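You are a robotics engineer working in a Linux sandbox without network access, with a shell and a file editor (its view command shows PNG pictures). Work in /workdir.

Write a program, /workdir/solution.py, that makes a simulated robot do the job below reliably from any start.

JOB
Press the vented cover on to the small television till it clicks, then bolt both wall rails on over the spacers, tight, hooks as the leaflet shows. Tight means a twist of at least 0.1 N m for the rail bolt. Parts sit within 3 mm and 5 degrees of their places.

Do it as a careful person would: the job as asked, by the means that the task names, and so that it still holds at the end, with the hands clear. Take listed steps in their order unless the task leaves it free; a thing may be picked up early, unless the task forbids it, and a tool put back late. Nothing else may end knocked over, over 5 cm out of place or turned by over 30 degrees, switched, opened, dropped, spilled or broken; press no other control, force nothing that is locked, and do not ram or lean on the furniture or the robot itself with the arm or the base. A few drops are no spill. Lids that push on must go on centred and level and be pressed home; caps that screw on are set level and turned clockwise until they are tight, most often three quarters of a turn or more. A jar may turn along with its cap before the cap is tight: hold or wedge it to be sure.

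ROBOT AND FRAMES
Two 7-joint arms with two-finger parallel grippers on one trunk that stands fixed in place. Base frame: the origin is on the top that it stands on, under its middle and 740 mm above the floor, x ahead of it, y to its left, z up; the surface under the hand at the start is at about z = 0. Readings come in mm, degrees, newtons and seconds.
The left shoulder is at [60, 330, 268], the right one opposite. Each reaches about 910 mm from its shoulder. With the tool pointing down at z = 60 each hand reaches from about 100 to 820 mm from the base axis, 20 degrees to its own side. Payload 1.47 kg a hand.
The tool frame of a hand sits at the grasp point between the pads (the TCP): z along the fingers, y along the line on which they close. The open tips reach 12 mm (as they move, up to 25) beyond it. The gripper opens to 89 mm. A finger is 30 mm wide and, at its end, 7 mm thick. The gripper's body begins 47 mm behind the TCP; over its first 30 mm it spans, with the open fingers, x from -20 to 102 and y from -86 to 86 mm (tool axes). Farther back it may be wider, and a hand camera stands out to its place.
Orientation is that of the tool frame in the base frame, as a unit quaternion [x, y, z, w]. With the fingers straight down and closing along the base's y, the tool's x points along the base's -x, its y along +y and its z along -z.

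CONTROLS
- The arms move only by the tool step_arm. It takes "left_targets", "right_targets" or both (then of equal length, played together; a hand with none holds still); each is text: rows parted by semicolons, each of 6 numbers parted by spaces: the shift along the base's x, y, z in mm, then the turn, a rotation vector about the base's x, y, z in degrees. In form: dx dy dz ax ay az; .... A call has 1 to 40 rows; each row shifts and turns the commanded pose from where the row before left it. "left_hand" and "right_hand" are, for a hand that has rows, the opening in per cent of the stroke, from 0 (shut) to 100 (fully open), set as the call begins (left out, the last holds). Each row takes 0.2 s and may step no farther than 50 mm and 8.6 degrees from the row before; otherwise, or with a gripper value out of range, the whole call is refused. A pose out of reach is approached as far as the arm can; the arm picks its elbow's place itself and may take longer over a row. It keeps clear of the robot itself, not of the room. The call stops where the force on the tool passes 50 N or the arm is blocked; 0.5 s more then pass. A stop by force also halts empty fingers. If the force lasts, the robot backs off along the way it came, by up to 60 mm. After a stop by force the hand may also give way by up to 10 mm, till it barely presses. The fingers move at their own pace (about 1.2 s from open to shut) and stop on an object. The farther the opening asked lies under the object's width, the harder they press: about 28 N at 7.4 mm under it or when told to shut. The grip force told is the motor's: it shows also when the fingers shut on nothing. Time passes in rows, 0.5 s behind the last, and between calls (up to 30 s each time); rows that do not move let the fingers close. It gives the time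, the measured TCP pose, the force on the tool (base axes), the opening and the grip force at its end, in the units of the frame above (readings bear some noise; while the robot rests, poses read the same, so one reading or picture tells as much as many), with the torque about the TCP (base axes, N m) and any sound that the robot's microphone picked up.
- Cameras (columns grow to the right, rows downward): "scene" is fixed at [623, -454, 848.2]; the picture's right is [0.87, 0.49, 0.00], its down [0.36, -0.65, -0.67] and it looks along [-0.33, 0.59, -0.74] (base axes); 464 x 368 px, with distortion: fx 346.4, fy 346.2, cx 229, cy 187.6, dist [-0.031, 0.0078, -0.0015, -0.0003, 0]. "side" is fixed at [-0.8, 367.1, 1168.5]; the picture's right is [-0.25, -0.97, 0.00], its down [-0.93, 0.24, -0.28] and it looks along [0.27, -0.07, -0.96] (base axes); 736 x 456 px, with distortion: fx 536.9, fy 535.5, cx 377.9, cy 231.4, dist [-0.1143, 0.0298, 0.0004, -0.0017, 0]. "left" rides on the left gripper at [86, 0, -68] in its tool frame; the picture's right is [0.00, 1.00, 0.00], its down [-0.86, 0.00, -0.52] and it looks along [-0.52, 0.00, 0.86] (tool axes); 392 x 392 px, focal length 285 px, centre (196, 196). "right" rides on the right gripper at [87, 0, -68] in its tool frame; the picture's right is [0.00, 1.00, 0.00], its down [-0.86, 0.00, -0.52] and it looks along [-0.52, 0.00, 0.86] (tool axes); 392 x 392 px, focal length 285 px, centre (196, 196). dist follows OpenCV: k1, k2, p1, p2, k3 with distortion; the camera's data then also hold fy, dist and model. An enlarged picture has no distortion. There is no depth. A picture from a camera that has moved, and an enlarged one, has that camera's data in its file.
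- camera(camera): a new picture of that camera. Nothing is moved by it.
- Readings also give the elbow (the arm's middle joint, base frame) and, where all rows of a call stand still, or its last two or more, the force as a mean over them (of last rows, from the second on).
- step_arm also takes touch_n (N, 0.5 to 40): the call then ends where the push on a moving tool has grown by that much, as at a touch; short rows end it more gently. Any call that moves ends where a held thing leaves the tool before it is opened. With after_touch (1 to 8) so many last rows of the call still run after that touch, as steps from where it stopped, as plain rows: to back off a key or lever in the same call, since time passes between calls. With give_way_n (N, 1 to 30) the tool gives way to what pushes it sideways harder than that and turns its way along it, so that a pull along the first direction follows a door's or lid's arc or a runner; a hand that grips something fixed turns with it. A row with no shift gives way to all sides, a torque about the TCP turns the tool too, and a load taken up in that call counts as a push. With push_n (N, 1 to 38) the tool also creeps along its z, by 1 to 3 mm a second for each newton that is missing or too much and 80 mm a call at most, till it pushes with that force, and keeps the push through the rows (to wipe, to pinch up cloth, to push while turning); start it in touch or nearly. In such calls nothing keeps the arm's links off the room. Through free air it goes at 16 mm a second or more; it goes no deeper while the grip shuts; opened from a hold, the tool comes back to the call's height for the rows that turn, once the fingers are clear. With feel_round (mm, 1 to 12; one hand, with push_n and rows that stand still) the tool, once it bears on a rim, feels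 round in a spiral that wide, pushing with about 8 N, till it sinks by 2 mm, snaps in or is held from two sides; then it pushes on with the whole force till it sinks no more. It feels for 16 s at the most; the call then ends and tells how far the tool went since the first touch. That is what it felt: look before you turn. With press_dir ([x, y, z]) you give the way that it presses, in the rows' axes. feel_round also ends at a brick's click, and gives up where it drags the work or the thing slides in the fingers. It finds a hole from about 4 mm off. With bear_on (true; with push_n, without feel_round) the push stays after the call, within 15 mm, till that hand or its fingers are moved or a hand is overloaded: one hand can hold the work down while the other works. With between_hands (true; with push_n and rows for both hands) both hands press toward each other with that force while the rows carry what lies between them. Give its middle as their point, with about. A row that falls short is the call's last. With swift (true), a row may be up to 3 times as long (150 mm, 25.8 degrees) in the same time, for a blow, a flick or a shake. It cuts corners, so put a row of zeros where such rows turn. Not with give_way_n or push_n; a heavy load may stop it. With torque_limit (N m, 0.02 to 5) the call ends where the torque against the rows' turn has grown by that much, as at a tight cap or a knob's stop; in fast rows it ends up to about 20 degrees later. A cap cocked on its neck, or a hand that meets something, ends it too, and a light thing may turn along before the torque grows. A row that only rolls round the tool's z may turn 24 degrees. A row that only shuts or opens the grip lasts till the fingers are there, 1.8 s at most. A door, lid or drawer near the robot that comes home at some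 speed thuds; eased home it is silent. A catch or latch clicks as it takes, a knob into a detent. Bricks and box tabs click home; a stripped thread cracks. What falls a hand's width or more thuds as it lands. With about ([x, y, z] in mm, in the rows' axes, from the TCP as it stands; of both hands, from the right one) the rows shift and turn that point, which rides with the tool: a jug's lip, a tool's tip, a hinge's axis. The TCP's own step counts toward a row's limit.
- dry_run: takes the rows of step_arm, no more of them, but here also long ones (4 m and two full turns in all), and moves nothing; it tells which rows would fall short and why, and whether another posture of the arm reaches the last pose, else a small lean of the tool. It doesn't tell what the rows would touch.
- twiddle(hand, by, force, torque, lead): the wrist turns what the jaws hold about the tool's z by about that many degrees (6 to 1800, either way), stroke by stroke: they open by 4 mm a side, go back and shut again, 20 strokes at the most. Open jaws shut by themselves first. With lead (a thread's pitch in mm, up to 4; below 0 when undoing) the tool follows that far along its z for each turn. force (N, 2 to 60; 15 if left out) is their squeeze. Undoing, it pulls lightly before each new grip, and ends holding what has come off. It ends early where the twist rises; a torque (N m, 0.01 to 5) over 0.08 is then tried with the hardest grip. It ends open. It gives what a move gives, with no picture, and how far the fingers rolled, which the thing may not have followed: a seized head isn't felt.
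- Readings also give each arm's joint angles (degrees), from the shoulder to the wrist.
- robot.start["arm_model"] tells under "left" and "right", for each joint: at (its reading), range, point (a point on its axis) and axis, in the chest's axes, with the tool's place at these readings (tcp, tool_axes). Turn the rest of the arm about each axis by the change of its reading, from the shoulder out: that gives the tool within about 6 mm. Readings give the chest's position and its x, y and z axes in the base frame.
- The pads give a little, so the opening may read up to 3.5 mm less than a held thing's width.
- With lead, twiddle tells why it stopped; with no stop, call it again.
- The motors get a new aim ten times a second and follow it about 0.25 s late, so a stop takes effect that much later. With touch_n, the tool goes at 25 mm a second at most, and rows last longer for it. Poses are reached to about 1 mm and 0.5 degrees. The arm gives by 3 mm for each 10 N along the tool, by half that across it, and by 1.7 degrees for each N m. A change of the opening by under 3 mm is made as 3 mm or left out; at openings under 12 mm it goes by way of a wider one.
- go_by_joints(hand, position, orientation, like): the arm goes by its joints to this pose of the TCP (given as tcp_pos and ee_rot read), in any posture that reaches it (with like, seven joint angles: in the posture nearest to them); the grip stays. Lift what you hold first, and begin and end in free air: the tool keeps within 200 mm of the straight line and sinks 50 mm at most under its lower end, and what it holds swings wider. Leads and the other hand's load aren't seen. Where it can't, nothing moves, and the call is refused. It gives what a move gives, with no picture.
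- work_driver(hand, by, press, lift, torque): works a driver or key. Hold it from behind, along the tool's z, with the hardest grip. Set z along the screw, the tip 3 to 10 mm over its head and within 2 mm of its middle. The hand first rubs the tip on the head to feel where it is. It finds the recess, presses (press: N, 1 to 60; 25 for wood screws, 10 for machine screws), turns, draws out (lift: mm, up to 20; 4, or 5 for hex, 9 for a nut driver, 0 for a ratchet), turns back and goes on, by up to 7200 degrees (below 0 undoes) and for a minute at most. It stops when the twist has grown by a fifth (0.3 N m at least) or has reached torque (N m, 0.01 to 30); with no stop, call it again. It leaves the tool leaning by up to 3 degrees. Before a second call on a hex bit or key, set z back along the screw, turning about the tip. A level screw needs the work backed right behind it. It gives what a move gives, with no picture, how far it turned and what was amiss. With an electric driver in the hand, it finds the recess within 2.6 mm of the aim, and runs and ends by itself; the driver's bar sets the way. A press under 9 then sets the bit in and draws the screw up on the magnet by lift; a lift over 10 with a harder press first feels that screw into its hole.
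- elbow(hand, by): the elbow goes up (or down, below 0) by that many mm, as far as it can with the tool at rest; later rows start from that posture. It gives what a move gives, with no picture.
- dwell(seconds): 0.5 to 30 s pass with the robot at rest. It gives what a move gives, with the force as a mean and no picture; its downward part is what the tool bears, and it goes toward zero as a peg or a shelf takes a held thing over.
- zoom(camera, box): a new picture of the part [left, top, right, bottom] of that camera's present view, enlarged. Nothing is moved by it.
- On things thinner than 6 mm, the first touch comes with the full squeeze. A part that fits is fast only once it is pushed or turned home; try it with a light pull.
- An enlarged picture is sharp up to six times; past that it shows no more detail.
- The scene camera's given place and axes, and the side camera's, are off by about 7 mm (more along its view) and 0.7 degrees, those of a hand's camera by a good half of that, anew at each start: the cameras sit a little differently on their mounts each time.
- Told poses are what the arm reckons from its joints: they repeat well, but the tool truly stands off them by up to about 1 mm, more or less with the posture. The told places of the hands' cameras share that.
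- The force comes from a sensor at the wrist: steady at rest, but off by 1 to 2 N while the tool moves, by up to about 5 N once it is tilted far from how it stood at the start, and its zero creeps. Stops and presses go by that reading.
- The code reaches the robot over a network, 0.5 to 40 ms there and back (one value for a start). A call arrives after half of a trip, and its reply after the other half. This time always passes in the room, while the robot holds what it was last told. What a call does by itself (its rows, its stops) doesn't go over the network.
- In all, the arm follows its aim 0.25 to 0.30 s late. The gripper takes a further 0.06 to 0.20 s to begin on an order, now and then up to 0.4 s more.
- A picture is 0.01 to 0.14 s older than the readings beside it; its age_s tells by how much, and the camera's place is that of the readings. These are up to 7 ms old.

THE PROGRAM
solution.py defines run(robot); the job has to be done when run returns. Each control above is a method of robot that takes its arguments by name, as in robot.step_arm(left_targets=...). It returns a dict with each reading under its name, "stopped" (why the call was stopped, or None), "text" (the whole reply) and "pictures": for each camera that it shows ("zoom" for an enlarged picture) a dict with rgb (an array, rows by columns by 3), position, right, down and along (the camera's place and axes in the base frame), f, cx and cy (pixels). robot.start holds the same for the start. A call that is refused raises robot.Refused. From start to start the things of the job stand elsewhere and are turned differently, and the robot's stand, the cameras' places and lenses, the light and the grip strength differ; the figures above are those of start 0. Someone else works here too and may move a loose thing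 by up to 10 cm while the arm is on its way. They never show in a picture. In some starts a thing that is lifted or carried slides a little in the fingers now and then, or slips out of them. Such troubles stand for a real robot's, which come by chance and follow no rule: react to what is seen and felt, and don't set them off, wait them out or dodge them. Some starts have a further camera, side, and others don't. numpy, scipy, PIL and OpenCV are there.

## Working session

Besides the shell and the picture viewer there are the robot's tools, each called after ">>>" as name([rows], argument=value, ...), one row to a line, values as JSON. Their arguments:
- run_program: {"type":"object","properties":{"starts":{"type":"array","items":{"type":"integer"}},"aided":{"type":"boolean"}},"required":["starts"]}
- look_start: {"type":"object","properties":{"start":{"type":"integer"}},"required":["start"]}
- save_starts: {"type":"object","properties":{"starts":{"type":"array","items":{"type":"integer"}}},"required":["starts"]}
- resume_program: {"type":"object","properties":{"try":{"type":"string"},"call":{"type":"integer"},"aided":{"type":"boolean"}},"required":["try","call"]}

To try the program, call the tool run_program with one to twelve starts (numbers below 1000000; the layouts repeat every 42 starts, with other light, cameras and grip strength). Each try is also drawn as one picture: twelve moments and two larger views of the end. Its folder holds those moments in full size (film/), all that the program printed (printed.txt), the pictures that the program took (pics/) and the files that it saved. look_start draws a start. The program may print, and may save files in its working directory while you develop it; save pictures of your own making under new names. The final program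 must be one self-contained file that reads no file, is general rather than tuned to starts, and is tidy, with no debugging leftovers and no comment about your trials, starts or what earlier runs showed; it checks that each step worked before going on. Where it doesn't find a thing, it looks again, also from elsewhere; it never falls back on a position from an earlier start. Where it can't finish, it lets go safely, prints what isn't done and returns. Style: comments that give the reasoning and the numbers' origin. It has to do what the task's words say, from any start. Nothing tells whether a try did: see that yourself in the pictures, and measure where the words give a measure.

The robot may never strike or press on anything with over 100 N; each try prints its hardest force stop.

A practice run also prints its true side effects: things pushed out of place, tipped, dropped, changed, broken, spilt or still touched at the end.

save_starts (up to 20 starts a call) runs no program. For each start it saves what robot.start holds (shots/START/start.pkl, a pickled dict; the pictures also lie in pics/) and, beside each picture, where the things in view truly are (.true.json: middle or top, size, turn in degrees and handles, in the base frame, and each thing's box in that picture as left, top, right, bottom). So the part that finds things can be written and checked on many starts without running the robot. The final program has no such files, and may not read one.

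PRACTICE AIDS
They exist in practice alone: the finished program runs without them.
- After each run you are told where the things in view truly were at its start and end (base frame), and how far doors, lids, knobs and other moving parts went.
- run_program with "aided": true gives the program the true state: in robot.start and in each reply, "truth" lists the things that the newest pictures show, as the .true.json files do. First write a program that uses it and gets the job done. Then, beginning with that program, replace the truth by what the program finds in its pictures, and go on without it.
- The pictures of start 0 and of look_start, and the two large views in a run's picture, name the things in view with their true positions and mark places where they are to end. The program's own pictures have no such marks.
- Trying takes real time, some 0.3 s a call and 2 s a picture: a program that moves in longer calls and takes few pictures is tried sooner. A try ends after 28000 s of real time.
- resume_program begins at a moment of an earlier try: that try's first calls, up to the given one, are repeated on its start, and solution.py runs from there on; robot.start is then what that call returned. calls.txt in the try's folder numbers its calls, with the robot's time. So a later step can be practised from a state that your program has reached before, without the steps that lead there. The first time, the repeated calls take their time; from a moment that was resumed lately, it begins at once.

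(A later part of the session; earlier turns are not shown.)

```bash
cd /workdir && cat src/p6_handle*
```

```text
# -------------------------------------------------------------------------------- taking things

# How far back along the fingers the hand first looks at a part, and where it measures it again.
HOVER = {"cover": 150.0, "spacer": 90.0, "rail": 140.0, "bolt": 80.0, "driver": 110.0}
NEAR = {"cover": 40.0, "spacer": 30.0, "rail": 40.0, "bolt": 30.0, "driver": 80.0}
# How far over its place a part arrives: clear of all that can be on the set by then.
OVER_SEAT = {"cover": 55.0, "spacer": 50.0, "rail": 60.0, "bolt": 55.0, "driver": 30.0}
# For a look at a held part: the height on it to aim at, the width to take in, and the fit's grain.
IN_HAND = {"cover": (15, 400, 1.3), "spacer": (5, 44, 0.5), "rail": (15, 400, 1.3),
           "bolt": (11, 50, 0.5), "driver": (100, 60, 0.7)}


@dataclass
class Grasp:
    """A planned way to take a thing."""

    arm: Arm
    thing: Thing
    tool: Pose          # in the thing's frame
    width: float        # of the thing between the pads
    opening: float      # of the fingers on their way in
    q: np.ndarray       # the posture from which the hand goes in


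def grips(thing):
    """The ways to take a thing: (tool pose in its frame, width held, opening, cost).

    The fingers close level, but may lean about that line where the hand has no room upright.
    """
    pitches = [0] if thing.kind == "driver" else [0, 10, -10, 20, -20, 30, -30, 40, -40]
    # Turns of the hand, places in x and in y, width, opening, the height of the fingers' lowest
    # corner (as low as lets them stay clear of the cover or the rail at the part's seat) and cost.
    ways = {
        "cover": [((0, 180), [0], [0], 36, 54, 25.0, 0), ((90, 270), [5], [0], 70, 84, 25.0, 1)],
        "spacer": [(range(0, 360, 15), [0], [0], 16, 28, 6.0, 0)],
        # A rail that lies right beside something can still be taken by its other wall.
        "rail": [((0, 180), [0, -25, 25, -50], [0], 34, 42, 2.0, 0), ((0, 180), [0], [-16, 16], 2, 16, 5.0, 5)],
        "bolt": [(range(0, 360, 15), [0], [0], 11, 24, 18.5, 0)],
        # The red end of the direction bar, at +y, would hide the bit from the camera.
        "driver": [((0, 90, 180), [0], [0], 42, 64, 157.0, 0)],
    }[thing.kind]
    for yaws, xs, ys, width, opening, low, cost in ways:
        for yaw, x, y, pitch in product(yaws, xs, ys, pitches):
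            R = down(yaw, pitch)
            # A leaning pad is a V that points down, so hold a small part close to its corner.
            inset = max(4, 15 - abs(pitch) / 2) if thing.small else 15
            on_pad = [-np.sign(pitch) * (15 - inset), 0, finger_reach(width)]
            height = low + inset * abs(np.sin(np.radians(pitch)))
            awkward = abs(x) / 25 + abs(pitch) / 8 + (pitch < 0) * abs(pitch) / 25
            yield Pose([x, y, height] - R @ on_pad, R), width, opening, cost + awkward


def edge_grips(thing):
    """The ways to take a spacer or bolt from right beside something, with the hand leaning away.

    The part is held near the pads' upper corner, so that little of them sticks out behind it.
    Their lower corner is then 1.5 mm over the bench at least, but too low for the part's seat.
    """
    width, height = {"spacer": (16, 11.5), "bolt": (11, 24.0)}[thing.kind]
    for yaw, pitch in product(range(0, 360, 15), [15, -15, 25, -25, 33, -33, 45]):
        lean = np.radians(abs(pitch))
        inset = min(25, (height - 1.5 - 3 * np.cos(lean)) / np.sin(lean))
        on_pad = [-np.sign(pitch) * (15 - inset), 0, finger_reach(width) - 3]
        R = down(yaw, pitch)
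        yield Pose(height * UP - R @ on_pad, R), width, width + 10, abs(pitch) / 25


def righting_grips(thing):
    """The ways to take a toppled spacer or bolt such that a quarter turn of the hand stands it up.

    The hand lies nearly flat either when it takes the part or when it sets it down. The places
    given for a corner of the pads keep them 1.3 mm over the bench both times.
    """
    width, ways = {"spacer": (16, [(180, 70, 15, (6.7, 0, 29.5)), (0, -20, -15, (6.7, 0, 11.6))]),
                   "bolt": (11, [(180, 60, 15, (4.8, 0, 27.5)), (0, -20, -15, (4.2, 0, 22.0))])}[thing.kind]
    for rank, (yaw, pitch, corner, place) in enumerate(ways):
        R = down(yaw, pitch)
        yield Pose(place - R @ [corner, 0, finger_reach(width)], R), width, width + 14, rank


def lying_grips(thing):
    """The ways to take a toppled spacer or bolt only to lay it where there is room to stand it up.

    It is held by its thickest place or, where it lies alongside something, by its ends. Leaning
    pads take it 2 mm from their lowest corner, which stays 1.3 mm over the bench.
    """
    thickness, thickest, length = {"spacer": (16, 7, 14), "bolt": (11, 24, 26)}[thing.kind]
    for yaw, pitch in product([0, 90, 180, 270], [0, 15, -15, 30, -30, 45]):
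        width, x, cost = (length, length / 2, 16) if yaw % 180 else (thickness, thickest, 10)
        R = down(yaw, pitch)
        on_pad = [-np.sign(pitch) * 13, 0, finger_reach(width)]
        tool = Pose([x, 0, 1.3 + 2 * abs(R[2, 0])] - R @ on_pad, R)
        yield lying(thing.kind, 0).inverse() * tool, width, width + 10, cost + abs(pitch) / 8


def by_its_ends(grip):
    return abs(grip.R[1, 2]) > 0.7


def held_as(kind, grip):
    """A part's pose in the tool frame; a round part's x is turned into the fingers' middle plane."""
    if kind not in ("spacer", "bolt") or by_its_ends(grip):
        return grip
    return grip * level(0, 0, 0, bearing(grip.R[1, :2] @ [[0, -1], [1, 0]]))


def seat_options(kind, seat):
    """The poses that will do for a part. Fingers that hold a bolt have to lie along the rail."""
    turns = {"spacer": range(0, 360, 30), "bolt": (0, 180), "driver": range(0, 360, 30)}.get(kind, (0,))
    return [seat * level(0, 0, 0, yaw) for yaw in turns]


def stack(poses):
    return np.array([pose.p for pose in poses]), np.array([pose.R for pose in poses])


def held_outline(kind, eye):
    """The edges of a part between the fingers that show from `eye`, in the part's frame."""
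    toward = bearing(eye)
    near, far = (toward - 60, toward + 60), (toward + 120, toward + 240)
    if kind == "spacer":
        return np.r_[circle(8, 14 * UP, 0, 14, near), circle(8, 14 * UP, 0, 18, far),
                     circle(3.2, 14 * UP, 0, 20), circle(8, 0, 0, 18, near)]
    if kind == "bolt":
        return np.r_[circle(5.5, 22 * UP, 0, 12, near), circle(4.4, 26 * UP, 0, 24),
                     circle(2.95, 1.1 * UP, 0, 20, (toward - 80, toward + 80))]
    if kind == "cover":
        return np.r_[pierced(cover_holes(0), eye, 2), oblong(0, 80, 85, 23, 0, 5)]
    if kind == "rail":
        return np.r_[pierced(rail_slots(0, 2), eye, 2), oblong(90, 10, 15, 26, 1)]
    # The lower edge of the driver's blue body; the bit itself mirrors whatever is round it.
    return moved(line([21, -13, 116.7], [21, 13, 116.7], 1, 16), level(0, 0, 0, 90 * round(toward / 90)))


class Handler(Scout):
    """Takes parts from the bench, carries them and puts them down."""

    def plan_grasp(self, thing, options, seats=()):
        """The best of these ways to take a thing, by an arm that can also bring it to all `seats`."""
        p, R = stack([thing.pose * option[0] for option in options])
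        openings = np.array([option[2] for option in options])
        best = (np.inf, None)
        for arm in self.arms:
            if norm(thing.pose.p - arm.base) > 850:
                continue
            costs = np.array([option[3] for option in options]) + 0.7 * arm.parked
            for tried, tool in self.failures(thing):
                # Shun the spot where the fingers were, and more so the same hand within 25 degrees.
                alike = (norm(p - tool.p) < 20) & (abs(R[:, :, 1] @ tool.R[:, 1]) > 0.9)
                costs += alike * (1 + 2 * (tried is arm) * ((R * tool.R).sum((1, 2)) > 2.8))
            hovers = np.zeros((len(options), 7))
            for opening in np.unique(openings):
                some = openings == opening
                hovers[some], cost = self.plan_approach(arm, thing, p[some], R[some], opening)
                costs[some] += cost
            onward = {}
            for i in np.argsort(costs):
                if costs[i] >= best[0]:
                    break
                tool, width, opening, _ = options[i]
                grip = held_as(thing.kind, tool.inverse())
                key = tuple(np.r_[grip.p, grip.R[0]].round(1))
                if key not in onward:
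                    onward[key] = max((self.plan_seat(arm, thing, grip, width, seat)[2] for seat in seats), default=0)
                if costs[i] + onward[key] < best[0]:
                    best = (costs[i] + onward[key], Grasp(arm, thing, tool, width, opening, hovers[i]))
        return best[1]

    def plan_approach(self, arm, thing, p, R, opening):
        """For each tool pose at a thing: the posture to start from, and the cost of the way in."""
        around = dict(opening=opening, ignore=[thing], snug=True)
        q, costs = arm.postures(p, R, **around)
        for back in np.array([0.3, 0.6, 1.0]) * HOVER[thing.kind]:
            live = np.flatnonzero(np.isfinite(costs))
            if len(live):
                q[live], reached = arm.chain.solve(p[live] - back * R[live, :, 2], R[live], q[live])
                costs[live[~reached | (arm.gaps(q[live], with_other=False, **around) < 6)]] = np.inf
        return q, costs + arm.chain.strain(q) / 2

    def plan_seat(self, arm, thing, grip, width, seat):
        """The best of a part's allowed poses in a seat: (that pose, the posture over it, cost)."""
        options = seat_options(thing.kind, seat)
        extra = np.zeros(len(options))
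        if thing.kind == "driver":      # at full stretch the bit may lean a little toward the arm
            axis = np.cross(UP, arm.base - seat.p * [1, 1, 0])
            leans = [0, 1.5, 3]
            extra = np.repeat(leans, len(options))
            options = [Pose(o.p, spin(axis / norm(axis), lean) @ o.R) for lean in leans for o in options]
        p, R = stack([option * grip.inverse() for option in options])
        # A grasp is chosen to leave room at the seat, but once made is not given up for a millimetre.
        clearance, least_gap = (4, 0) if arm.held else (0, 6)
        q, costs = arm.postures(p + clearance * UP, R, least_gap=least_gap, opening=width, ignore=[thing], snug=True)
        q, reached = arm.chain.solve(p + OVER_SEAT[thing.kind] * UP, R, q)
        costs = np.where(reached, costs + extra + arm.chain.strain(q) / 2 + abs(q - arm.q)[:, 6] / 400, np.inf)
        return options[costs.argmin()], q[costs.argmin()], costs.min()

    def measure(self, arm, thing):
        """Measure a thing on the bench from close by; False if it is not where it was."""
        if thing.kind == "driver":
            found = BenchView(arm.look(thing.pose([0, 0, 220]), 90), self.room).drivers()
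            pose, agreement = (found[0].pose, 1) if found else (None, 0)
        elif thing.on_set:
            shot = arm.look(thing.middle(), 60 if thing.small else 260)
            found, agreement = refine_on_set([shot], thing, [3, 3, 0, 0, 0, 2], 0.8 if thing.small else 1.5)
            pose = found.pose
        else:
            view = BenchView(arm.look(thing.middle(), 60 if thing.small else 260), self.room)
            pose, agreement = view.refine(thing, 4 if thing.small else 6)
            if thing.kind == "cover":       # from close by its ends may be out of view, but not its holes
                pose, _ = fit(view.shot, cover_holes(-1), pose, [6, 6, 0, 0, 0, 0], 1.3)
            note("bore", round(view.bore(replace(thing, pose=pose)), 2), round(agreement, 2))
            # Without its bore a spacer does not stand or lie as it seemed to. But the end of one
            # that lies may be in shade, and then a flawless outline has to do.
            if view.bore(replace(thing, pose=pose)) < -0.5 and not (thing.toppled and agreement > 0.9):
                agreement = 0
        note("measure", thing.kind, round(agreement, 2), None if pose is None else (pose.p - thing.pose.p).round(1))
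        if agreement < 0.5 or norm(pose.p - thing.pose.p) > 6:
            return False
        thing.pose = pose
        return True

    def take(self, grasp):
        """Go to a thing, make sure of its place on the way down, grip it and lift it."""
        arm, thing, planned = grasp.arm, grasp.thing, grasp.thing.pose
        self.failed.append((thing.middle(), arm, planned * grasp.tool))
        self.go(arm, grasp.q)
        hover, self.lost_at = arm.aim, planned.p
        if thing.kind != "driver":
            self.scan(arm.picture([0, 0, PICTURE, PICTURE]))
        moved_by = norm(thing.pose(25 * np.eye(3)) - planned(25 * np.eye(3))).max()
        if thing not in self.room.things or moved_by > 8 or not self.measure(arm, thing):
            seen = thing.pose
            if thing.small:
                self.scan(arm.look(thing.middle(), 80), close_up=True)
            if thing in self.room.things and thing.pose is seen is planned:
                self.room.things.remove(thing)
            raise Trouble(f"the {thing.kind} is not where it was")
        tool, near = thing.pose * grasp.tool, level(0, 0, -NEAR[thing.kind])
        if np.isinf(self.plan_approach(arm, thing, *stack([tool]), grasp.opening)[1][0]) or not arm.can_move(tool):
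            raise Trouble(f"the hand has no room at the {thing.kind}")
        try:
            arm.move(tool * near, opening=grasp.opening)
            if not self.measure(arm, thing):
                raise Trouble(f"the {thing.kind} has been moved")
            tool = thing.pose * grasp.tool
            arm.settle(tool * near)
            self.close_on(arm, thing, Pose(tool.p + arm.aim.p - (tool * near).p, tool.R), grasp.width, grasp.opening)
        except Trouble:
            arm.move(arm.aim * level(0, 0, -NEAR[thing.kind]))
            arm.move(hover)
            if thing.kind != "driver":
                self.scan(arm.picture([0, 0, PICTURE, PICTURE]))
            raise
        self.failed.pop()
        arm.home, self.lost_at = thing.pose, None
        note("grip", thing.kind, arm.side, arm.opening, (tool.p - arm.pose.p).round(1), round(180 - tool.tilt))
        arm.grip = held_as(thing.kind, Pose(arm.pose.p, tool.R).inverse() * thing.pose)
        arm.grip.p[1] = grasp.tool.inverse().p[1]       # the fingers have centred it
        if thing.kind not in ("cover", "rail") and not thing.toppled:
            self.measure_grip(arm, lifted=False)
        arm.move(arm.aim * level(0, 0, -HOVER[thing.kind]))
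        self.measure_grip(arm)

    def close_on(self, arm, thing, tool, width, opening):
        """Feel the way to a tool pose and grip the thing that should be there."""
        arm.move(tool, touch_n=7)
        if norm(arm.pose.p - tool.p) > 3:
            raise Trouble(f"the fingers were held up on the way to the {thing.kind}")
        arm.set_opening(0)
        if not max(width - 4, SHUT) < arm.opening < width + 2:      # the pads give by up to 3.5 mm
            arm.set_opening(opening)
            raise Trouble(f"the {thing.kind} is not between the fingers")
        arm.held, arm.width, thing.fitted = thing, arm.opening, False

    def fetch(self, kind, seats):
        """Have a part of this kind in a hand that can bring it to all `seats`; gives that arm."""
        for arm in self.arms:
            if arm.held:
                return arm
        if not self.loose(kind) or self.lost_at is not None and not self.has_all(kind):
            self.find_lost(kind)
        if not self.loose(kind):
            raise Missing(f"no {kind} is to be found")
        small = kind in ("spacer", "bolt")
        for second_look in (False, True):
            for thing in self.loose(kind) if second_look else ():
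                with suppress(Trouble):     # from afar a part may seem toppled or hemmed in when it is not
                    arm = self.view(self.arms, thing.middle(), 260, pitches=(10, 25, -8, -20))
                    self.scan(arm.panorama())
                    if small:
                        self.scan(arm.look(thing.middle(), 80), close_up=True)
            for thing in self.loose(kind):
                if not (thing.toppled or small and len(self.failures(thing)) > 1):
                    if grasp := self.plan_grasp(thing, list(grips(thing)), seats):
                        self.take(grasp)
                        return grasp.arm
        for thing in self.loose(kind) if small else ():
            ways = (righting_grips, lying_grips) if thing.toppled else (edge_grips, grips)
            if grasp := self.plan_grasp(thing, [option for way in ways for option in way(thing)]):
                self.take(grasp)
                self.set_down(grasp.arm)
                raise Trouble(f"a {kind} had first to be moved to a free spot")
        # An unknown obstacle within the fingers' 40 mm may be a mere corner of the mat, cut off in
        # some picture. Forget it: a real one will show again as the hand comes near.
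        for other, thing in product(self.loose("other"), self.loose(kind)):
            if other in self.room.things and prism_gaps(thing.middle(), other.prisms()) < 40:
                self.room.things.remove(other)
        raise Trouble(f"no hand can take a {kind}")

    def check_hold(self, arm):
        """Notice a part that has left the fingers: they have then shut, unless they caught an edge of it."""
        if arm.held and arm.opening < max(arm.width - 3, SHUT):
            thing, arm.held, self.lost_at = arm.held, None, arm.pose.p
            self.room.things.remove(thing)
            arm.step([STILL] * 2)       # time for them to come to rest
            if arm.opening > SHUT and arm.read("finger_force") > 10:
                arm.put_down()
            raise Trouble(f"the {thing.kind} slipped out of the fingers")

    def measure_grip(self, arm, lifted=True):
        """Look how a part sits in the fingers.

        Till it is lifted its height is known, and the picture tells how far along the pads it is.
        From then on it can slide down and tip. One picture cannot tell that from a slide along the
        pads, which its weight does not cause.
        """
        self.check_hold(arm)
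        if by_its_ends(arm.grip):       # the pads hide all that could be measured
            return
        kind, load = arm.held.kind, arm.load
        height, width, grain = IN_HAND[kind]
        shot = arm.look(load(height * UP), width)
        if kind == "driver":
            shot = shot.showing(150 + 80 * np.log((shot.rgb[..., 2] + 8) / (shot.rgb[..., 0] + 8)).clip(0, 1))
        # A frame in the middle of the pads with the part's z and the line on which they close.
        across, upward = np.array([0.0, 1, 0]), arm.grip.R[:, 2]
        pad = Pose([0, 0, 18], np.c_[np.cross(across, upward), across, upward])
        outline = moved(held_outline(kind, load.inverse()(shot.camera.p)), pad.inverse() * arm.grip)
        spans = [0, 0.5, 10, 0, 8, 0] if lifted else [2.5, 0.5, 0, 0, 0, 0]
        if kind == "driver":            # one edge tells one thing
            spans = [0, 0, 14, 0, 0, 0] if lifted else [3, 0, 0, 0, 0, 0]
        pose, agreement = fit(shot, outline, shot.tool * pad, spans, grain)
        if lifted:      # a glint can pass for an edge: a far-off fit has to be clearly the better one
            close_by = fit(shot, outline, shot.tool * pad, np.minimum(spans, grain), grain)
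            pose, agreement = close_by if close_by[1] > agreement - 0.1 else (pose, agreement)
        change = (shot.tool * pad).inverse() * pose
        note("in hand", kind, int(lifted), change.p.round(1), round(turn_between(np.eye(3), change.R)[1], 1), round(agreement, 2))
        # Less than three grains is no slide, but the error of this measurement.
        slid = norm(change(outline[:, :3]) - outline[:, :3]).mean() > 3 * grain
        if agreement > 0.5 and (slid or not lifted):
            arm.grip = pad * change * pad.inverse() * arm.grip
        peek(arm)

    def bring(self, arm, seat):
        """Carry what an arm holds to over its seat; gives the pose that it is to have there."""
        seat, q, cost = self.plan_seat(arm, arm.held, arm.grip, arm.width, seat)
        if np.isinf(cost):
            self.set_down(arm)
            raise Trouble("the part sat in the fingers so that it could not be brought to its place")
        self.go(arm, q)
        self.measure_grip(arm)
        return seat

    def hold_at(self, arm, seat, height, within=0.4):
        arm.settle((seat * arm.grip.inverse()).shifted(height * UP), within)
        self.check_hold(arm)

    def lower(self, arm, seat, stride, force, lowest=-1.5):
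        """Lower the held part till it touches; gives how far over its seat it still is."""
        arm.rise(seat.p[2] + lowest - arm.load.p[2], stride=stride, touch_n=force)
        self.check_hold(arm)
        return arm.load.p[2] - seat.p[2]

    def let_go(self, arm, pose, opening, height):
        """Leave the held thing at `pose` and draw the hand straight up; gives where the hand was."""
        tool = arm.pose
        arm.held.pose, arm.held = pose, None
        arm.set_opening(opening)
        arm.rise(height, stride=20)
        arm.aim = arm.pose
        return tool

    def resting_places(self, arm):
        """Poses in which the held thing could be left, the best first.

        That is where it was taken from, but for a small part a free spot: upright if the grip
        allows it, else lying such that it can then be stood up.
        """
        thing = arm.held
        if not thing.small:
            yield arm.home
            return
        spots = arm.home.p * [1, 1, 0] + np.column_stack(grid(*[range(-400, 401, 50)] * 2, [0]))
        room = np.minimum(prism_gaps(spots, self.room.prisms([thing])),
                          prism_gaps(spots, arm.column() + arm.other.column()) - 55)
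        usable = self.room.on_bench(spots, 80) & (spots[:, 0] > 100) & (room > 45)
        spots = spots[usable][np.argsort((norm(spots - arm.home.p) - 2 * room.clip(0, 120))[usable])]
        yield from (level(*spot) for spot in spots[:16])
        for spot in spots[:6] if thing.toppled else ():
            for yaw in range(0, 360, 45):
                place = level(*spot) * lying(thing.kind, yaw)
                if self.plan_grasp(replace(thing, pose=place), list(righting_grips(thing))):
                    yield place

    def set_down(self, arm):
        """Put the held thing on the bench, or the driver into its block."""
        thing, opening = arm.held, arm.width + 12
        spins = range(0, 360, 30) if thing.small else [0]
        for rest in self.resting_places(arm):
            places = [rest * level(0, 0, 0, yaw) for yaw in spins if rest.tilt < 20 or yaw % 180 == 0]
            q, costs = self.plan_approach(arm, thing, *stack([place * arm.grip.inverse() for place in places]), opening)
            if np.isfinite(costs.min()):
                break
        else:
            raise Trouble(f"the {thing.kind} cannot be set down")
        place = places[costs.argmin()]
        self.go(arm, q[costs.argmin()])
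        self.measure_grip(arm)
        if thing.kind == "driver":
            rest = self.sheathe(arm, place)
        else:
            self.hold_at(arm, place, 15, within=2)
            self.lower(arm, place, 1, 2.5)
        thing.certain, thing.on_set = False, thing.on_set and not thing.small
        tool = self.let_go(arm, rest, opening, NEAR[thing.kind] + 20)
        if not thing.small:     # another grip may do better than the one given up
            self.failed.append((thing.middle(), arm, tool))

    def sheathe(self, arm, home):
        """Put the driver's bit into the hole in its block, which is 4.8 mm in radius and 64 deep."""
        mouth = home([0, 0, 64])
        for reach in (5, 50):
            hole = find_ring(arm.look(mouth, 30 + 2 * reach), mouth, 4.8, 0, reach)
            note("hole", None if hole is None else (hole - mouth).round(1))
            if hole is not None:
                break
        else:
            raise Trouble("the hole in the driver's block was not found")
        home = home.shifted(hole - mouth)
        self.hold_at(arm, home, 70, within=0.6)
        if self.lower(arm, home, 4, 5) > 6:     # the tip or the bit's shoulder is on the rim
            arm.press(5, feel_round=4)
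            self.lower(arm, home, 4, 8)
        note("home", arm.load.p[2] - home.p[2])
        if arm.load.p[2] - home.p[2] > 6:
            raise Trouble("the driver does not go into its block")
        return home
```

```bash
cd /workdir && cat src/p7_job*
```

```text
# -------------------------------------------------------------------------------------- the job

# Height of each part's underside in its place; a bolt first rests on its thread, 5 mm short of tight.
SEAT = {"cover": 36.5, "spacer": BOSS_TOP, "rail": 69.0, "bolt": 54.0}
ATTEMPTS = 12           # for each step: enough to stand a part up and then try three grips


def hears(reply, *sounds):
    return any(line.startswith("heard") and sound in line for line in reply["text"].splitlines() for sound in sounds)


class Job(Handler):
    """The steps of the job. Each checks its own result and raises Trouble if that is not right."""

    def seat(self, kind, *bosses):
        """The pose of a part in its place, midway between these bosses."""
        return self.room.tv * Pose(BOSSES[list(bosses)].mean(0) + SEAT[kind] * UP)

    def uncover(self, arm, boss):
        """Move the hand that is over a boss so that its camera can see the mark there."""
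        eye = arm.camera().p - self.mark(boss)
        aside = norm(eye[:2])
        if aside < 45:      # a leaning hand has its camera right over what it holds
            arm.move(arm.aim.shifted(20 * np.cross(arm.aim.R[:, 1], UP)))
        elif self.stages[boss] == "rail" and eye[2] < 1.3 * aside:      # the hook is in the way
            arm.rise(1.3 * aside - eye[2])

    def sight(self, arm, boss, reach=6.0):
        """The level shift from where the mark at a boss ought to be to where this camera sees it.

        The arm's errors differ with its posture, so each place is measured from right over it.
        """
        place = self.find_mark(arm, boss, reach=reach)
        if place is None:
            raise Shifted("the television is not where it was")
        return place - self.mark(boss)

    def seated_top(self, arm, kind, boss, seat):
        """The top of the spacer or bolt in a seat, or None if it does not show there.

        The camera looks aslant, so one that stands too high shows aside: a spacer on the rim of its
        well by 2.7 mm, a bolt that is not in its hole by 9.
        """
        top = self.find_mark(arm, boss, kind)
        return top if top is not None and norm((top - seat.p)[:2]) < {"spacer": 2.2, "bolt": 5}[kind] else None

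    def has_dropped_in(self, kind, boss):
        """Look whether a part that went missing right over its seat is in it after all."""
        seat = self.seat(kind, boss)
        if self.lost_at is None or norm((self.lost_at - seat.p)[:2]) > 30:
            return False
        arm = self.view(self.arms, self.mark(boss, kind), 180, pitches=(0, -8))
        if self.seated_top(arm, kind, boss, seat) is None:
            return False
        self.room.things[:] = [t for t in self.room.things if t.kind != kind or norm(t.pose.p - seat.p) > 10]
        self.room.things.append(Thing(kind, seat, fitted=True))
        self.stages[boss], self.lost_at = kind, None
        return True

    def take_back(self, arm, thing, tool, width, opening):
        """Grip a part again that does not sit right; where that fails it counts as fallen on the set."""
        try:
            self.close_on(arm, thing, tool, width, opening)
        except Trouble:
            thing.fitted, thing.on_set = False, True
            raise

    def fit_cover(self):
        seat = self.seat("cover", 0, 1, 2, 3)
        arm = self.fetch("cover", [seat])
        self.bring(arm, seat)
        self.hold_at(arm, seat, 14)
        self.lower(arm, seat, 2, 6)
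        note("cover touch", round(arm.load.p[2] - seat.p[2], 1))
        # Push fits take up to 24 N. If 35 do nothing, the cover rests on something: feel for its seat.
        snapped = any(hears(arm.press(force, **options), "snap", "click")
                      for force, options in ((10, {}), (30, {}), (35, {}), (8, {"feel_round": 4}), (35, {})))
        note("cover", round(arm.load.p[2] - seat.p[2], 1), snapped, arm.read("ft_force"))
        self.check_hold(arm)
        if not snapped:
            arm.rise(10, stride=3)      # the arm's give under that push
            arm.aim = arm.pose
            if not arm.rise(10, stride=1, touch_n=8)["stopped"]:    # it came along with a light pull
                raise Shifted("the cover did not snap on")
        arm.held.fitted = True
        self.let_go(arm, seat, arm.width + 14, 60)

    def fit_spacer(self, boss):
        if self.has_dropped_in("spacer", boss):
            return
        arm = self.fetch("spacer", [self.seat("spacer", boss)])
        seat = self.bring(arm, self.seat("spacer", boss))
        # Its well in the cover is 4.5 mm deep. Fingers that land first would feel like the rim.
        if arm.fingertips() - arm.load.p[2] < 4:
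            self.set_down(arm)
            raise Trouble("the spacer had slid too far up the fingers")
        self.uncover(arm, boss)
        seat = seat.shifted(self.sight(arm, boss))
        self.hold_at(arm, seat, 12)
        height = self.lower(arm, seat, 1, 3)
        note("spacer touch", round(height, 1))
        if height > 2.7:    # on the rim
            arm.press(6, feel_round=3)
            self.check_hold(arm)
            note("spacer felt", round(arm.load.p[2] - seat.p[2], 1))
            if arm.load.p[2] - seat.p[2] > 2.7:
                raise Trouble("the spacer does not go into its well")
        thing, width = arm.held, arm.width
        thing.fitted = True
        tool = self.let_go(arm, seat, 26, 40)
        top = self.seated_top(arm, "spacer", boss, seat)
        if top is None:
            self.take_back(arm, thing, tool, width, 26)
            raise Shifted("the spacer does not sit in its well")
        self.stages[boss] = "spacer"
        # Pressing and feeling can shift the set a little; the four spacers tell where it now is.
        self.tops[boss] = self.room.tv.inverse()(top)
        if all(stage == "spacer" for stage in self.stages):
            self.room.tv = self.room.tv * match(BOSSES, self.tops)

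    def fit_rail(self, *bosses):
        seat = self.seat("rail", *bosses)
        arm = self.fetch("rail", [seat])
        self.bring(arm, seat)
        # Held 45 mm aside, the rail leaves the spacer under the camera in view.
        aside = seat.R[:, 1] * (45 + abs(arm.grip.p[1])) * np.sign(seat.inverse()(arm.base)[1])
        self.hold_at(arm, seat.shifted(aside), OVER_SEAT["rail"], within=2)
        near, far = sorted(bosses, key=lambda boss: norm(self.mark(boss) - arm.camera().p))
        _, y, depth = arm.camera().inverse()(self.mark(near))
        aim = seat.shifted(self.sight(arm, near if abs(y) < 0.55 * depth else far))     # the view spans 0.69
        self.hold_at(arm, aim, OVER_SEAT["rail"], within=2)
        self.hold_at(arm, aim, 14)
        thing, width, opening = arm.held, arm.width, max(arm.width + 8, 16)
        for _ in range(4):
            self.lower(arm, aim, 1, 3)
            note("rail touch", round(arm.load.p[2] - aim.p[2], 1))
            thing.fitted = True
            # If it has slid down in the fingers, a new grip has to be lower, 4 mm over the spacers.
            slide = max(0, arm.fingertips() - seat.p[2] - 4)
            tool = self.let_go(arm, seat, opening, 90).shifted(-slide * UP)
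            error = self.rail_error(arm, bosses)
            # The bolts will pull the rail into line, but along it their slots leave 3 mm of play.
            note("rail error", error and (error.p[:2].round(1), round(error.yaw, 2)))
            if error and abs(error.p[0]) < 1.4 and abs(error.p[1]) + abs(error.R[1, 0]) * 50 < 1.1:
                for boss in bosses:
                    self.stages[boss] = "rail"
                return
            arm.move(tool.shifted(20 * UP))
            self.take_back(arm, thing, tool, width, opening)
            arm.grip = arm.pose.inverse() * level(*arm.load.p[:2], seat.p[2], arm.load.yaw)
            if error is None:
                raise Shifted("the rail's slots are not over the spacers")
            aim = arm.load * error.inverse()
            arm.rise(4, stride=2)
            self.hold_at(arm, aim, 4, within=0.25)
        raise Trouble("the rail does not stay in its place")

    def rail_error(self, arm, bosses):
        """A rail's pose as counted from the bores of its two spacers, or None where they do not show."""
        offsets = []
        for boss in bosses:
            place = Pose(self.mark(boss, "rail"), self.room.tv.R)
            found = find_slot(arm.look(place.p, 36), place)
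            if not found:
                return None
            offsets.append(np.subtract(*found) @ place.R)
        ends = BOSSES[list(bosses)] * [1, 0, 0]
        return match(ends, ends + offsets)

    def fit_bolt(self, boss):
        if self.has_dropped_in("bolt", boss):
            return
        arm = self.fetch("bolt", [self.seat("bolt", boss)])
        seat = self.bring(arm, self.seat("bolt", boss))
        place = Pose(self.mark(boss), self.room.tv.R)
        self.uncover(arm, boss)
        found = find_slot(arm.look(place.p, 36), place)
        if not found:
            raise Shifted("the slot for the bolt is not where it was")
        slot, bore = found
        seat = seat.shifted(bore - place.p)
        # The slot is only 1 mm wider than the bolt: go in at its middle and draw the rail into line.
        self.hold_at(arm, seat.shifted(0.7 * ((slot - bore) @ place.R[:, 1]) * place.R[:, 1]), 21)
        height = self.lower(arm, seat, 1, 2.5, lowest=4)    # its thread is a hard stop: let it fall the rest
        note("bolt touch", round(height, 1), (bore - place.p)[:2].round(1))
        # The spacer stops it at 15, the rail's floor at 17. Under 11 it is in the bore, and only the
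        # fingers have landed: it drops once let go.
        if 11 < height < 16:
            self.hold_at(arm, seat, height + 0.5, within=0.3)
            height = self.lower(arm, seat, 1, 2.5, lowest=4)
            note("bolt touch 2", round(height, 1))
        if height > 11:
            arm.press(4, feel_round=3)
            self.check_hold(arm)
            note("bolt felt", round(arm.load.p[2] - seat.p[2], 1))
            if arm.load.p[2] - seat.p[2] > 11:
                raise Trouble("the bolt does not go into its hole")
        # Opened by 3 mm, the fingers are still 1 mm clear of the rail's walls.
        thing = arm.held
        thing.fitted = True
        self.let_go(arm, seat, 14, 40)
        if self.seated_top(arm, "bolt", boss, seat) is None:
            self.room.things.remove(thing)
            self.lost_at = seat.p
            raise Trouble("the bolt is not in its hole")
        self.stages[boss] = "bolt"

    def tighten(self, boss):
        heads = [self.room.tv * Pose(place + MARKS["bolt"][0] * UP) for place in BOSSES]
        arm = self.fetch("driver", heads)
        head = self.bring(arm, heads[boss])
        head = head.shifted(self.sight(arm, boss, reach=12))
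        self.hold_at(arm, head, 6, within=0.7)
        # The bolt needs about five turns. The driver's clutch then slips, far over the 0.1 N m asked
        # for, with the bit 2.7 mm in the head.
        reply = self.link("work_driver", hand=arm.side, by=3600, press=12, lift=4)
        arm.aim = arm.pose
        tool, depth = arm.pose, MARKS["tight"][0] - arm.load.p[2]
        note("drive", round(head.tilt, 1), round(depth, 1), (arm.load.p - head.p)[:2].round(1), arm.read("wrist_torque"), [l for l in reply["text"].split("\n") if l.startswith(("heard", "stopped"))])
        arm.move(arm.aim * level(0, 0, -7), stride=0.7)     # eased out: a jerk can drag the set along
        arm.rise(OVER_SEAT["driver"], stride=10)
        arm.aim = arm.pose
        self.measure_grip(arm)      # the driver may have slid in the fingers on its way down
        depth = max(depth, MARKS["tight"][0] - (tool * arm.grip).p[2])
        # On a loose bolt the depth would be -2.3. Two degrees of rock in the fingers look like 3 mm.
        if "twist has grown" not in reply["text"] or depth < -1:
            raise Trouble("the bolt was not driven home")
        self.stages[boss] = "tight"

    def put_driver_back(self):
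        for arm in self.arms:
            if arm.held:
                self.set_down(arm)

    def persist(self, step, *arguments):
        """Try a step till it works, with a fresh look or a fresh grip after each failure."""
        reason = None
        for attempt in range(ATTEMPTS):
            try:
                return step(*arguments)
            except Exception as trouble:    # also a fit that fails on a useless picture
                if isinstance(trouble, Missing) and isinstance(reason, Missing):
                    raise
                reason = trouble
                note("TROUBLE", step.__name__, arguments, trouble if isinstance(trouble, Trouble) else "CRASH " + traceback.format_exc()[-600:])
                peek(None)
            with suppress(Trouble):
                self.back_off()
            with suppress(Exception):
                if isinstance(reason, Shifted):
                    self.find_tv_again()
                for arm in self.arms:
                    if arm.held and attempt % 3 == 2:
                        self.set_down(arm)
        raise reason

    def back_off(self):
        """Draw the hands up from the work."""
        for arm in self.arms:
            with suppress(Trouble):
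                self.check_hold(arm)
            lowest = arm.load.p[2] if arm.held else arm.fingertips()
            if lowest < 110:
                arm.rise(8, stride=2)
                arm.rise(110 - lowest, stride=15)
                arm.aim = arm.pose
                self.check_hold(arm)

    def clear_hands(self):
        """Leave what is still held where it is safe, and fold the arms away."""
        for arm in self.arms:
            with suppress(Exception):
                if arm.held:
                    self.set_down(arm)
            with suppress(Trouble):
                if arm.held and arm.held.kind != "driver":      # let go on its tip, that would topple
                    arm.put_down()
                arm.park()

    def prepare(self):
        for arm in self.arms:       # clear of the driver and the leaflet, wherever they are
            arm.rise(max(1.0, 330 - arm.pose.p[2]))
        self.find_tv()
        for arm in self.arms:
            self.calibrate(arm)

    def find_parts(self):
        self.survey(NEEDED)
        if not self.has_all("driver"):      # it stands so high that no hand may go low till it is found
            raise Missing("the electric driver was not found")
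        self.room.surveyed = True

    def run(self):
        steps = [("find the television", self.prepare), ("find the parts", self.find_parts),
                 ("press the cover on", self.fit_cover)]
        steps += [(f"set spacer {i + 1}", self.fit_spacer, i) for i in range(4)]
        steps += [("lay the left rail", self.fit_rail, 2, 3), ("lay the right rail", self.fit_rail, 0, 1)]
        steps += [(f"put in bolt {i + 1}", self.fit_bolt, i) for i in range(4)]
        steps += [(f"tighten bolt {i + 1}", self.tighten, i) for i in range(4)]
        steps += [("put the driver back", self.put_driver_back)]
        try:
            while steps:
                self.persist(*steps[0][1:])
                steps.pop(0)
            print("Done: the cover is on and both rails are bolted tight.")
        except Exception as trouble:        # whatever it was, the hands still have to come clear
            print(f"Stopped, as {trouble}. Not done:", ", ".join(name for name, *_ in steps))
        self.clear_hands()


def run(robot):
    Job(robot).run()
```

```bash
cd /workdir && cat /tmp/pn.py; sed -n 1,200p src/p3_vis.py
```

```text
import sys,json,glob,numpy as np,cv2
sys.path.insert(0,'/workdir')
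from again import module
def load(path='/tmp/cur.py'):
    open(path,'w').write(''.join(open(f).read() for f in sorted(glob.glob('/workdir/src/p[0-7]_*.py'))))
    m=module(path); m.note=lambda *a:None; m.peek=lambda *a:None; return m
def shot(m,run,n):
    d=json.load(open(f'{run}/pics/{n:03d}_zoom.json')); rgb=cv2.imread(f'{run}/pics/{n:03d}_zoom.png')[...,::-1].astype(np.float32)
    u,_,vt=np.linalg.svd(np.array([d['right'],d['down'],d['along']]).T); cam=m.Pose(d['position'],u@vt)
    tool=cam*m.Pose(m.CAMERA_PLACE,m.CAMERA_AXES).inverse()
    return m.Shot(rgb,d['f'],np.array([d['cx'],d['cy']])-0.5,tool,cam,88.8)
def panos(run):
    D={int(f.split('/')[-1][:3]):json.load(open(f)) for f in sorted(glob.glob(run+'/pics/*_zoom.json'))}
    return [n for n in D if all(n+k in D and D[n+k]['position']==D[n]['position'] and abs(D[n+k]['f']-D[n]['f'])<1 for k in range(4)) and D[n]['cx']>D[n+1]['cx']+100 and D[n]['cy']>D[n+2]['cy']+100]
def pano(m,run,n):
    S=[shot(m,run,n+k) for k in range(4)]; a,b,c,d=(s.rgb for s in S)
    upper = np.hstack([a, b * a[:, -2:].sum() / b[:, :2].sum()]); lower = np.hstack([c, d * c[:, -2:].sum() / d[:, :2].sum()])
    return m.replace(S[0], rgb=np.vstack([upper, lower * upper[-2:].sum() / lower[:2].sum()]))
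# --------------------------------------------------------------------------------------- vision

PICTURE = 392           # a hand camera's width and height in pixels,
FOCAL = 284.6           # and its nominal focal length; each picture tells its own


@dataclass
class Shot:
    """A picture, with the poses of the tool and of the calibrated camera when it was taken."""

    rgb: np.ndarray
    f: float
    centre: np.ndarray
    tool: Pose
    camera: Pose
    opening: float

    def project(self, points):
        v = (points - self.camera.p) @ self.camera.R
        return self.f * v[..., :2] / np.maximum(v[..., 2:], 1e-3) + self.centre

    def on_plane(self, pixels, z):
        """Where the rays through these pixels meet the level plane at height z."""
        flat = (np.asarray(pixels, float) - self.centre) / self.f
        rays = np.concatenate([flat, np.ones_like(flat[..., :1])], -1) @ self.camera.R.T
        return self.camera.p + rays * ((z - self.camera.p[2]) / np.minimum(rays[..., 2:], -1e-3))

    def pixel_size(self, points):
        return norm(points - self.camera.p) / self.f

    def shows(self, points, border=3):
        pixels = self.project(points)
        return ((pixels > border) & (pixels < len(self.rgb) - 1 - border)).all(-1)

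    def is_behind_finger(self, point):
        fingers, ray = hand_balls(self.opening)[:40], point - self.camera.p
        return (norm(np.cross(self.tool(fingers[:, :3]) - self.camera.p, ray / norm(ray))) < fingers[:, 3] + 4).any()

    def sample(self, pixels, image=None):
        """The picture's values at these pixels, NaN outside it."""
        image = self.rgb if image is None else image
        return cv2.remap(image, np.clip(pixels, -9, 9999).astype(np.float32), None, cv2.INTER_LINEAR,
                         borderValue=(np.nan,) * 3)

    def showing(self, image):
        """The same view with a one-channel image in place of its colours."""
        return replace(self, rgb=np.dstack([image] * 3).astype(np.float32))

    def plan(self, frame, half, cell, image=None):
        """The level plane of `frame` as seen from straight above, and each cell's place."""
        steps = np.arange(-half, half + cell / 2, cell)
        places = frame(np.stack(np.meshgrid(steps, steps, [0.0], indexing="ij"), -1)[:, :, 0])
        return self.sample(self.project(places), image), places


# An outline is an array of edge points: place, tangent and polarity. Tangents run anticlockwise
# round a patch that is lighter (+1) or darker (-1) than its surroundings, or just different (0).

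def circle(radius, centre, polarity, count=40, arc=(0, 360)):
    a = np.radians(np.linspace(*arc, count, endpoint=False))
    c, s = np.cos(a), np.sin(a)
    return np.c_[radius * np.c_[c, s, 0 * a] + centre, -s, c, 0 * a, np.full(count, polarity)]


def line(start, end, polarity, count=12):
    along = np.subtract(end, start) / norm(np.subtract(end, start))
    return np.c_[np.linspace(start, end, count), np.tile([*along, polarity], (count, 1))]


def oblong(x, half_x, half_y, z, polarity, spacing=3.0):
    """The sides of a rectangle on the x axis, without its corners, which may be rounded."""
    corners = np.array([(x + i * half_x, j * half_y, z) for i, j in ((1, -1), (1, 1), (-1, 1), (-1, -1))])
    return np.concatenate([line(0.8 * a + 0.2 * b, 0.2 * a + 0.8 * b, polarity, int(0.6 * norm(b - a) / spacing) + 2)
                           for a, b in zip(corners, np.roll(corners, -1, 0))])


def moved(outline, pose):
    return np.c_[pose(outline[:, :3]), outline[:, 3:6] @ pose.R.T, outline[:, 6]]


def pierced(outline, eye, depth):
    """The rim of a hole as seen from `eye`: where its wall shows, the lower edge bounds the view."""
    inward = np.cross(UP, outline[:, 3:6])
    outline = outline.copy()
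    outline[:, 2] -= depth * (((eye - outline[:, :3]) * inward).sum(-1) > 0)
    return outline


def normals_in(shot, points, tangents):
    """Pixels of outline points and the outward normals there."""
    pixels = shot.project(points)
    along = shot.project(points + 0.1 * tangents) - pixels
    return pixels, along[..., ::-1] * [-1, 1] / (norm(along)[..., None] + 1e-9)


def contrast(shot, image, pixels, across, polarity):
    """The step in an image from outside to inside, zero where the picture ends."""
    step = shot.sample(pixels - across, image) - shot.sample(pixels + across, image)
    return np.nan_to_num(np.where(polarity == 0, norm(step) / 1.7, polarity * step.mean(-1)))


def search(views, start, spans, grain):
    """Try all shifts and turns within `spans`, `grain` mm apart, for the clearest edges."""
    steps = grain * np.repeat([1, np.degrees(1 / norm(views[0][1][:, :3]).max())], 3)
    moves = np.column_stack(grid(*(np.linspace(-span, span, 2 * int(np.ceil(span / step)) + 1)
                                   for span, step in zip(spans, steps))))
    scores = -0.03 * norm(moves / np.maximum(spans, 1e-9))
    for shot, outline in views:
        band = max(1.5, 0.8 * grain / shot.pixel_size(start.p))
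        image = np.log(cv2.GaussianBlur(shot.rgb, (0, 0), band / 2) + 10)
        for some in np.array_split(np.arange(len(moves)), len(moves) // 3000 + 1):
            R = (start.R @ nudge(moves[some].T).R).mT
            points = outline[:, :3] @ R + start(moves[some, None, :3])
            pixels, normals = normals_in(shot, points, outline[:, 3:6] @ R)
            # Many faint edges count for more than a few glaring ones.
            edges = np.tanh(contrast(shot, image, pixels, band * normals, outline[:, 6]) / 0.2)
            scores[some] += edges.mean(1) / len(views)
    return moves[scores.argmax()]


def find_edges(shot, image, outline, reach):
    """Look `reach` mm to both sides of each outline point for the clearest edge.

    Gives the pixels found, the normals there, and which points found an edge.
    """
    pixels, normals = normals_in(shot, outline[:, :3], outline[:, 3:6])
    offsets = np.maximum(reach / shot.pixel_size(outline[:, :3]), 2.5)[:, None] * np.linspace(-1, 1, 41)
    line_up = pixels[:, None] + offsets[..., None] * normals[:, None]
    step = contrast(shot, image, line_up, 1.5 * normals[:, None], outline[:, 6:])
    best = (step * (1 - 0.5 * np.linspace(-1, 1, 41) ** 2))[:, 1:-1].argmax(1) + 1
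    rows = np.arange(len(best))
    before, peak, after = (step[rows, best + k] for k in (-1, 0, 1))
    between = np.clip(0.5 * (after - before) / np.maximum(2 * peak - before - after, 1e-6), -1, 1)
    found = pixels + (offsets[rows, best] + between * (offsets[:, 1] - offsets[:, 0]))[:, None] * normals
    return found, normals, peak > 2 + 0.04 * shot.sample(found[None], image)[0].mean(-1)    # over the grain


def fit_views(views, start, spans, grain):
    """Move the outlines of (shot, outline) pairs on to the pictures' edges, all as one body.

    Gives its pose and the share of points that agree. `spans` tells how far each of the shifts and
    turns in the outline's own frame may be off. One more unknown takes up the blur, which makes
    light patches grow.
    """
    images = [cv2.GaussianBlur(shot.rgb, (0, 0), 1.0) for shot, _ in views]
    size = np.concatenate([shot.pixel_size(start(outline[:, :3])) for shot, outline in views])
    polarity = np.concatenate([outline[:, 6] for _, outline in views])
    scales = np.r_[spans, 0.15]
    free = scales > 0

    def unpack(x):
        full = np.zeros(7)
        full[free] = x * scales[free]
        return start * nudge(full), full[6]

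    def misses(x):
        pose, growth = unpack(x)
        expected = np.concatenate([shot.project(pose(outline[:, :3])) for shot, outline in views])
        return ((expected - pixels) * normals).sum(-1) * size + growth * polarity

    x = np.r_[search(views, start, spans, grain), 0][free] / scales[free]
    for reach in grain * np.array([1.5, 0.9, 0.6]):
        edges = [find_edges(shot, image, moved(outline, unpack(x)[0]), reach)
                 for (shot, outline), image in zip(views, images)]
        pixels, normals, clear = map(np.concatenate, zip(*edges))
        scale = max(reach / 4, size.mean())
        x = least_squares(lambda x: np.r_[misses(x)[clear] / scale, x], x, loss="cauchy", max_nfev=12).x
    pose = unpack(x)[0]
    agree = clear & (abs(misses(x)) < np.maximum(0.35 * grain, 1.2 * size))
    in_view = sum(shot.shows(pose(outline[:, :3])).sum() for shot, outline in views)
    return pose, float(agree.sum() / max(in_view, len(agree) / 2))


def fit(shot, outline, start, spans, grain):
    return fit_views([(shot, outline)], start, spans, grain)


def radii(half, cell):
    steps = np.arange(-half, half + cell / 2, cell)
    return np.hypot(steps[:, None], steps)


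def mean_over(image, mask):
    return cv2.filter2D(image, -1, mask.astype(np.float32) / mask.sum(), borderType=cv2.BORDER_REPLICATE)


def ring_scores(shot, frame, half, inner, outer, cell=0.7):
    """For each place round `frame`: how much lighter a ring is there than its middle and its rim.

    A mere hole has no `outer` radius, and a light spot no `inner` one.
    """
    view, places = shot.plan(frame, half, cell)
    light = np.log(np.nan_to_num(view @ [1, 1, -1], nan=60.0).clip(0) + 10)    # brass counts as light
    edge = outer or inner + 3
    r = radii(cell * np.ceil((edge + 3) / cell), cell)
    ring = mean_over(light, (r > inner + 0.5) & (r < edge - 0.5))
    scores = [ring - mean_over(light, r < inner - 0.5)] if inner else []
    if outer:       # each quarter of the rim has to be darker, as it is not along a mere edge
        rim, offsets = (r > outer + 0.5) & (r < outer + 3), np.indices(r.shape) - len(r) // 2
        quarters = [mean_over(light, rim & (sign * along > abs(across)))
```

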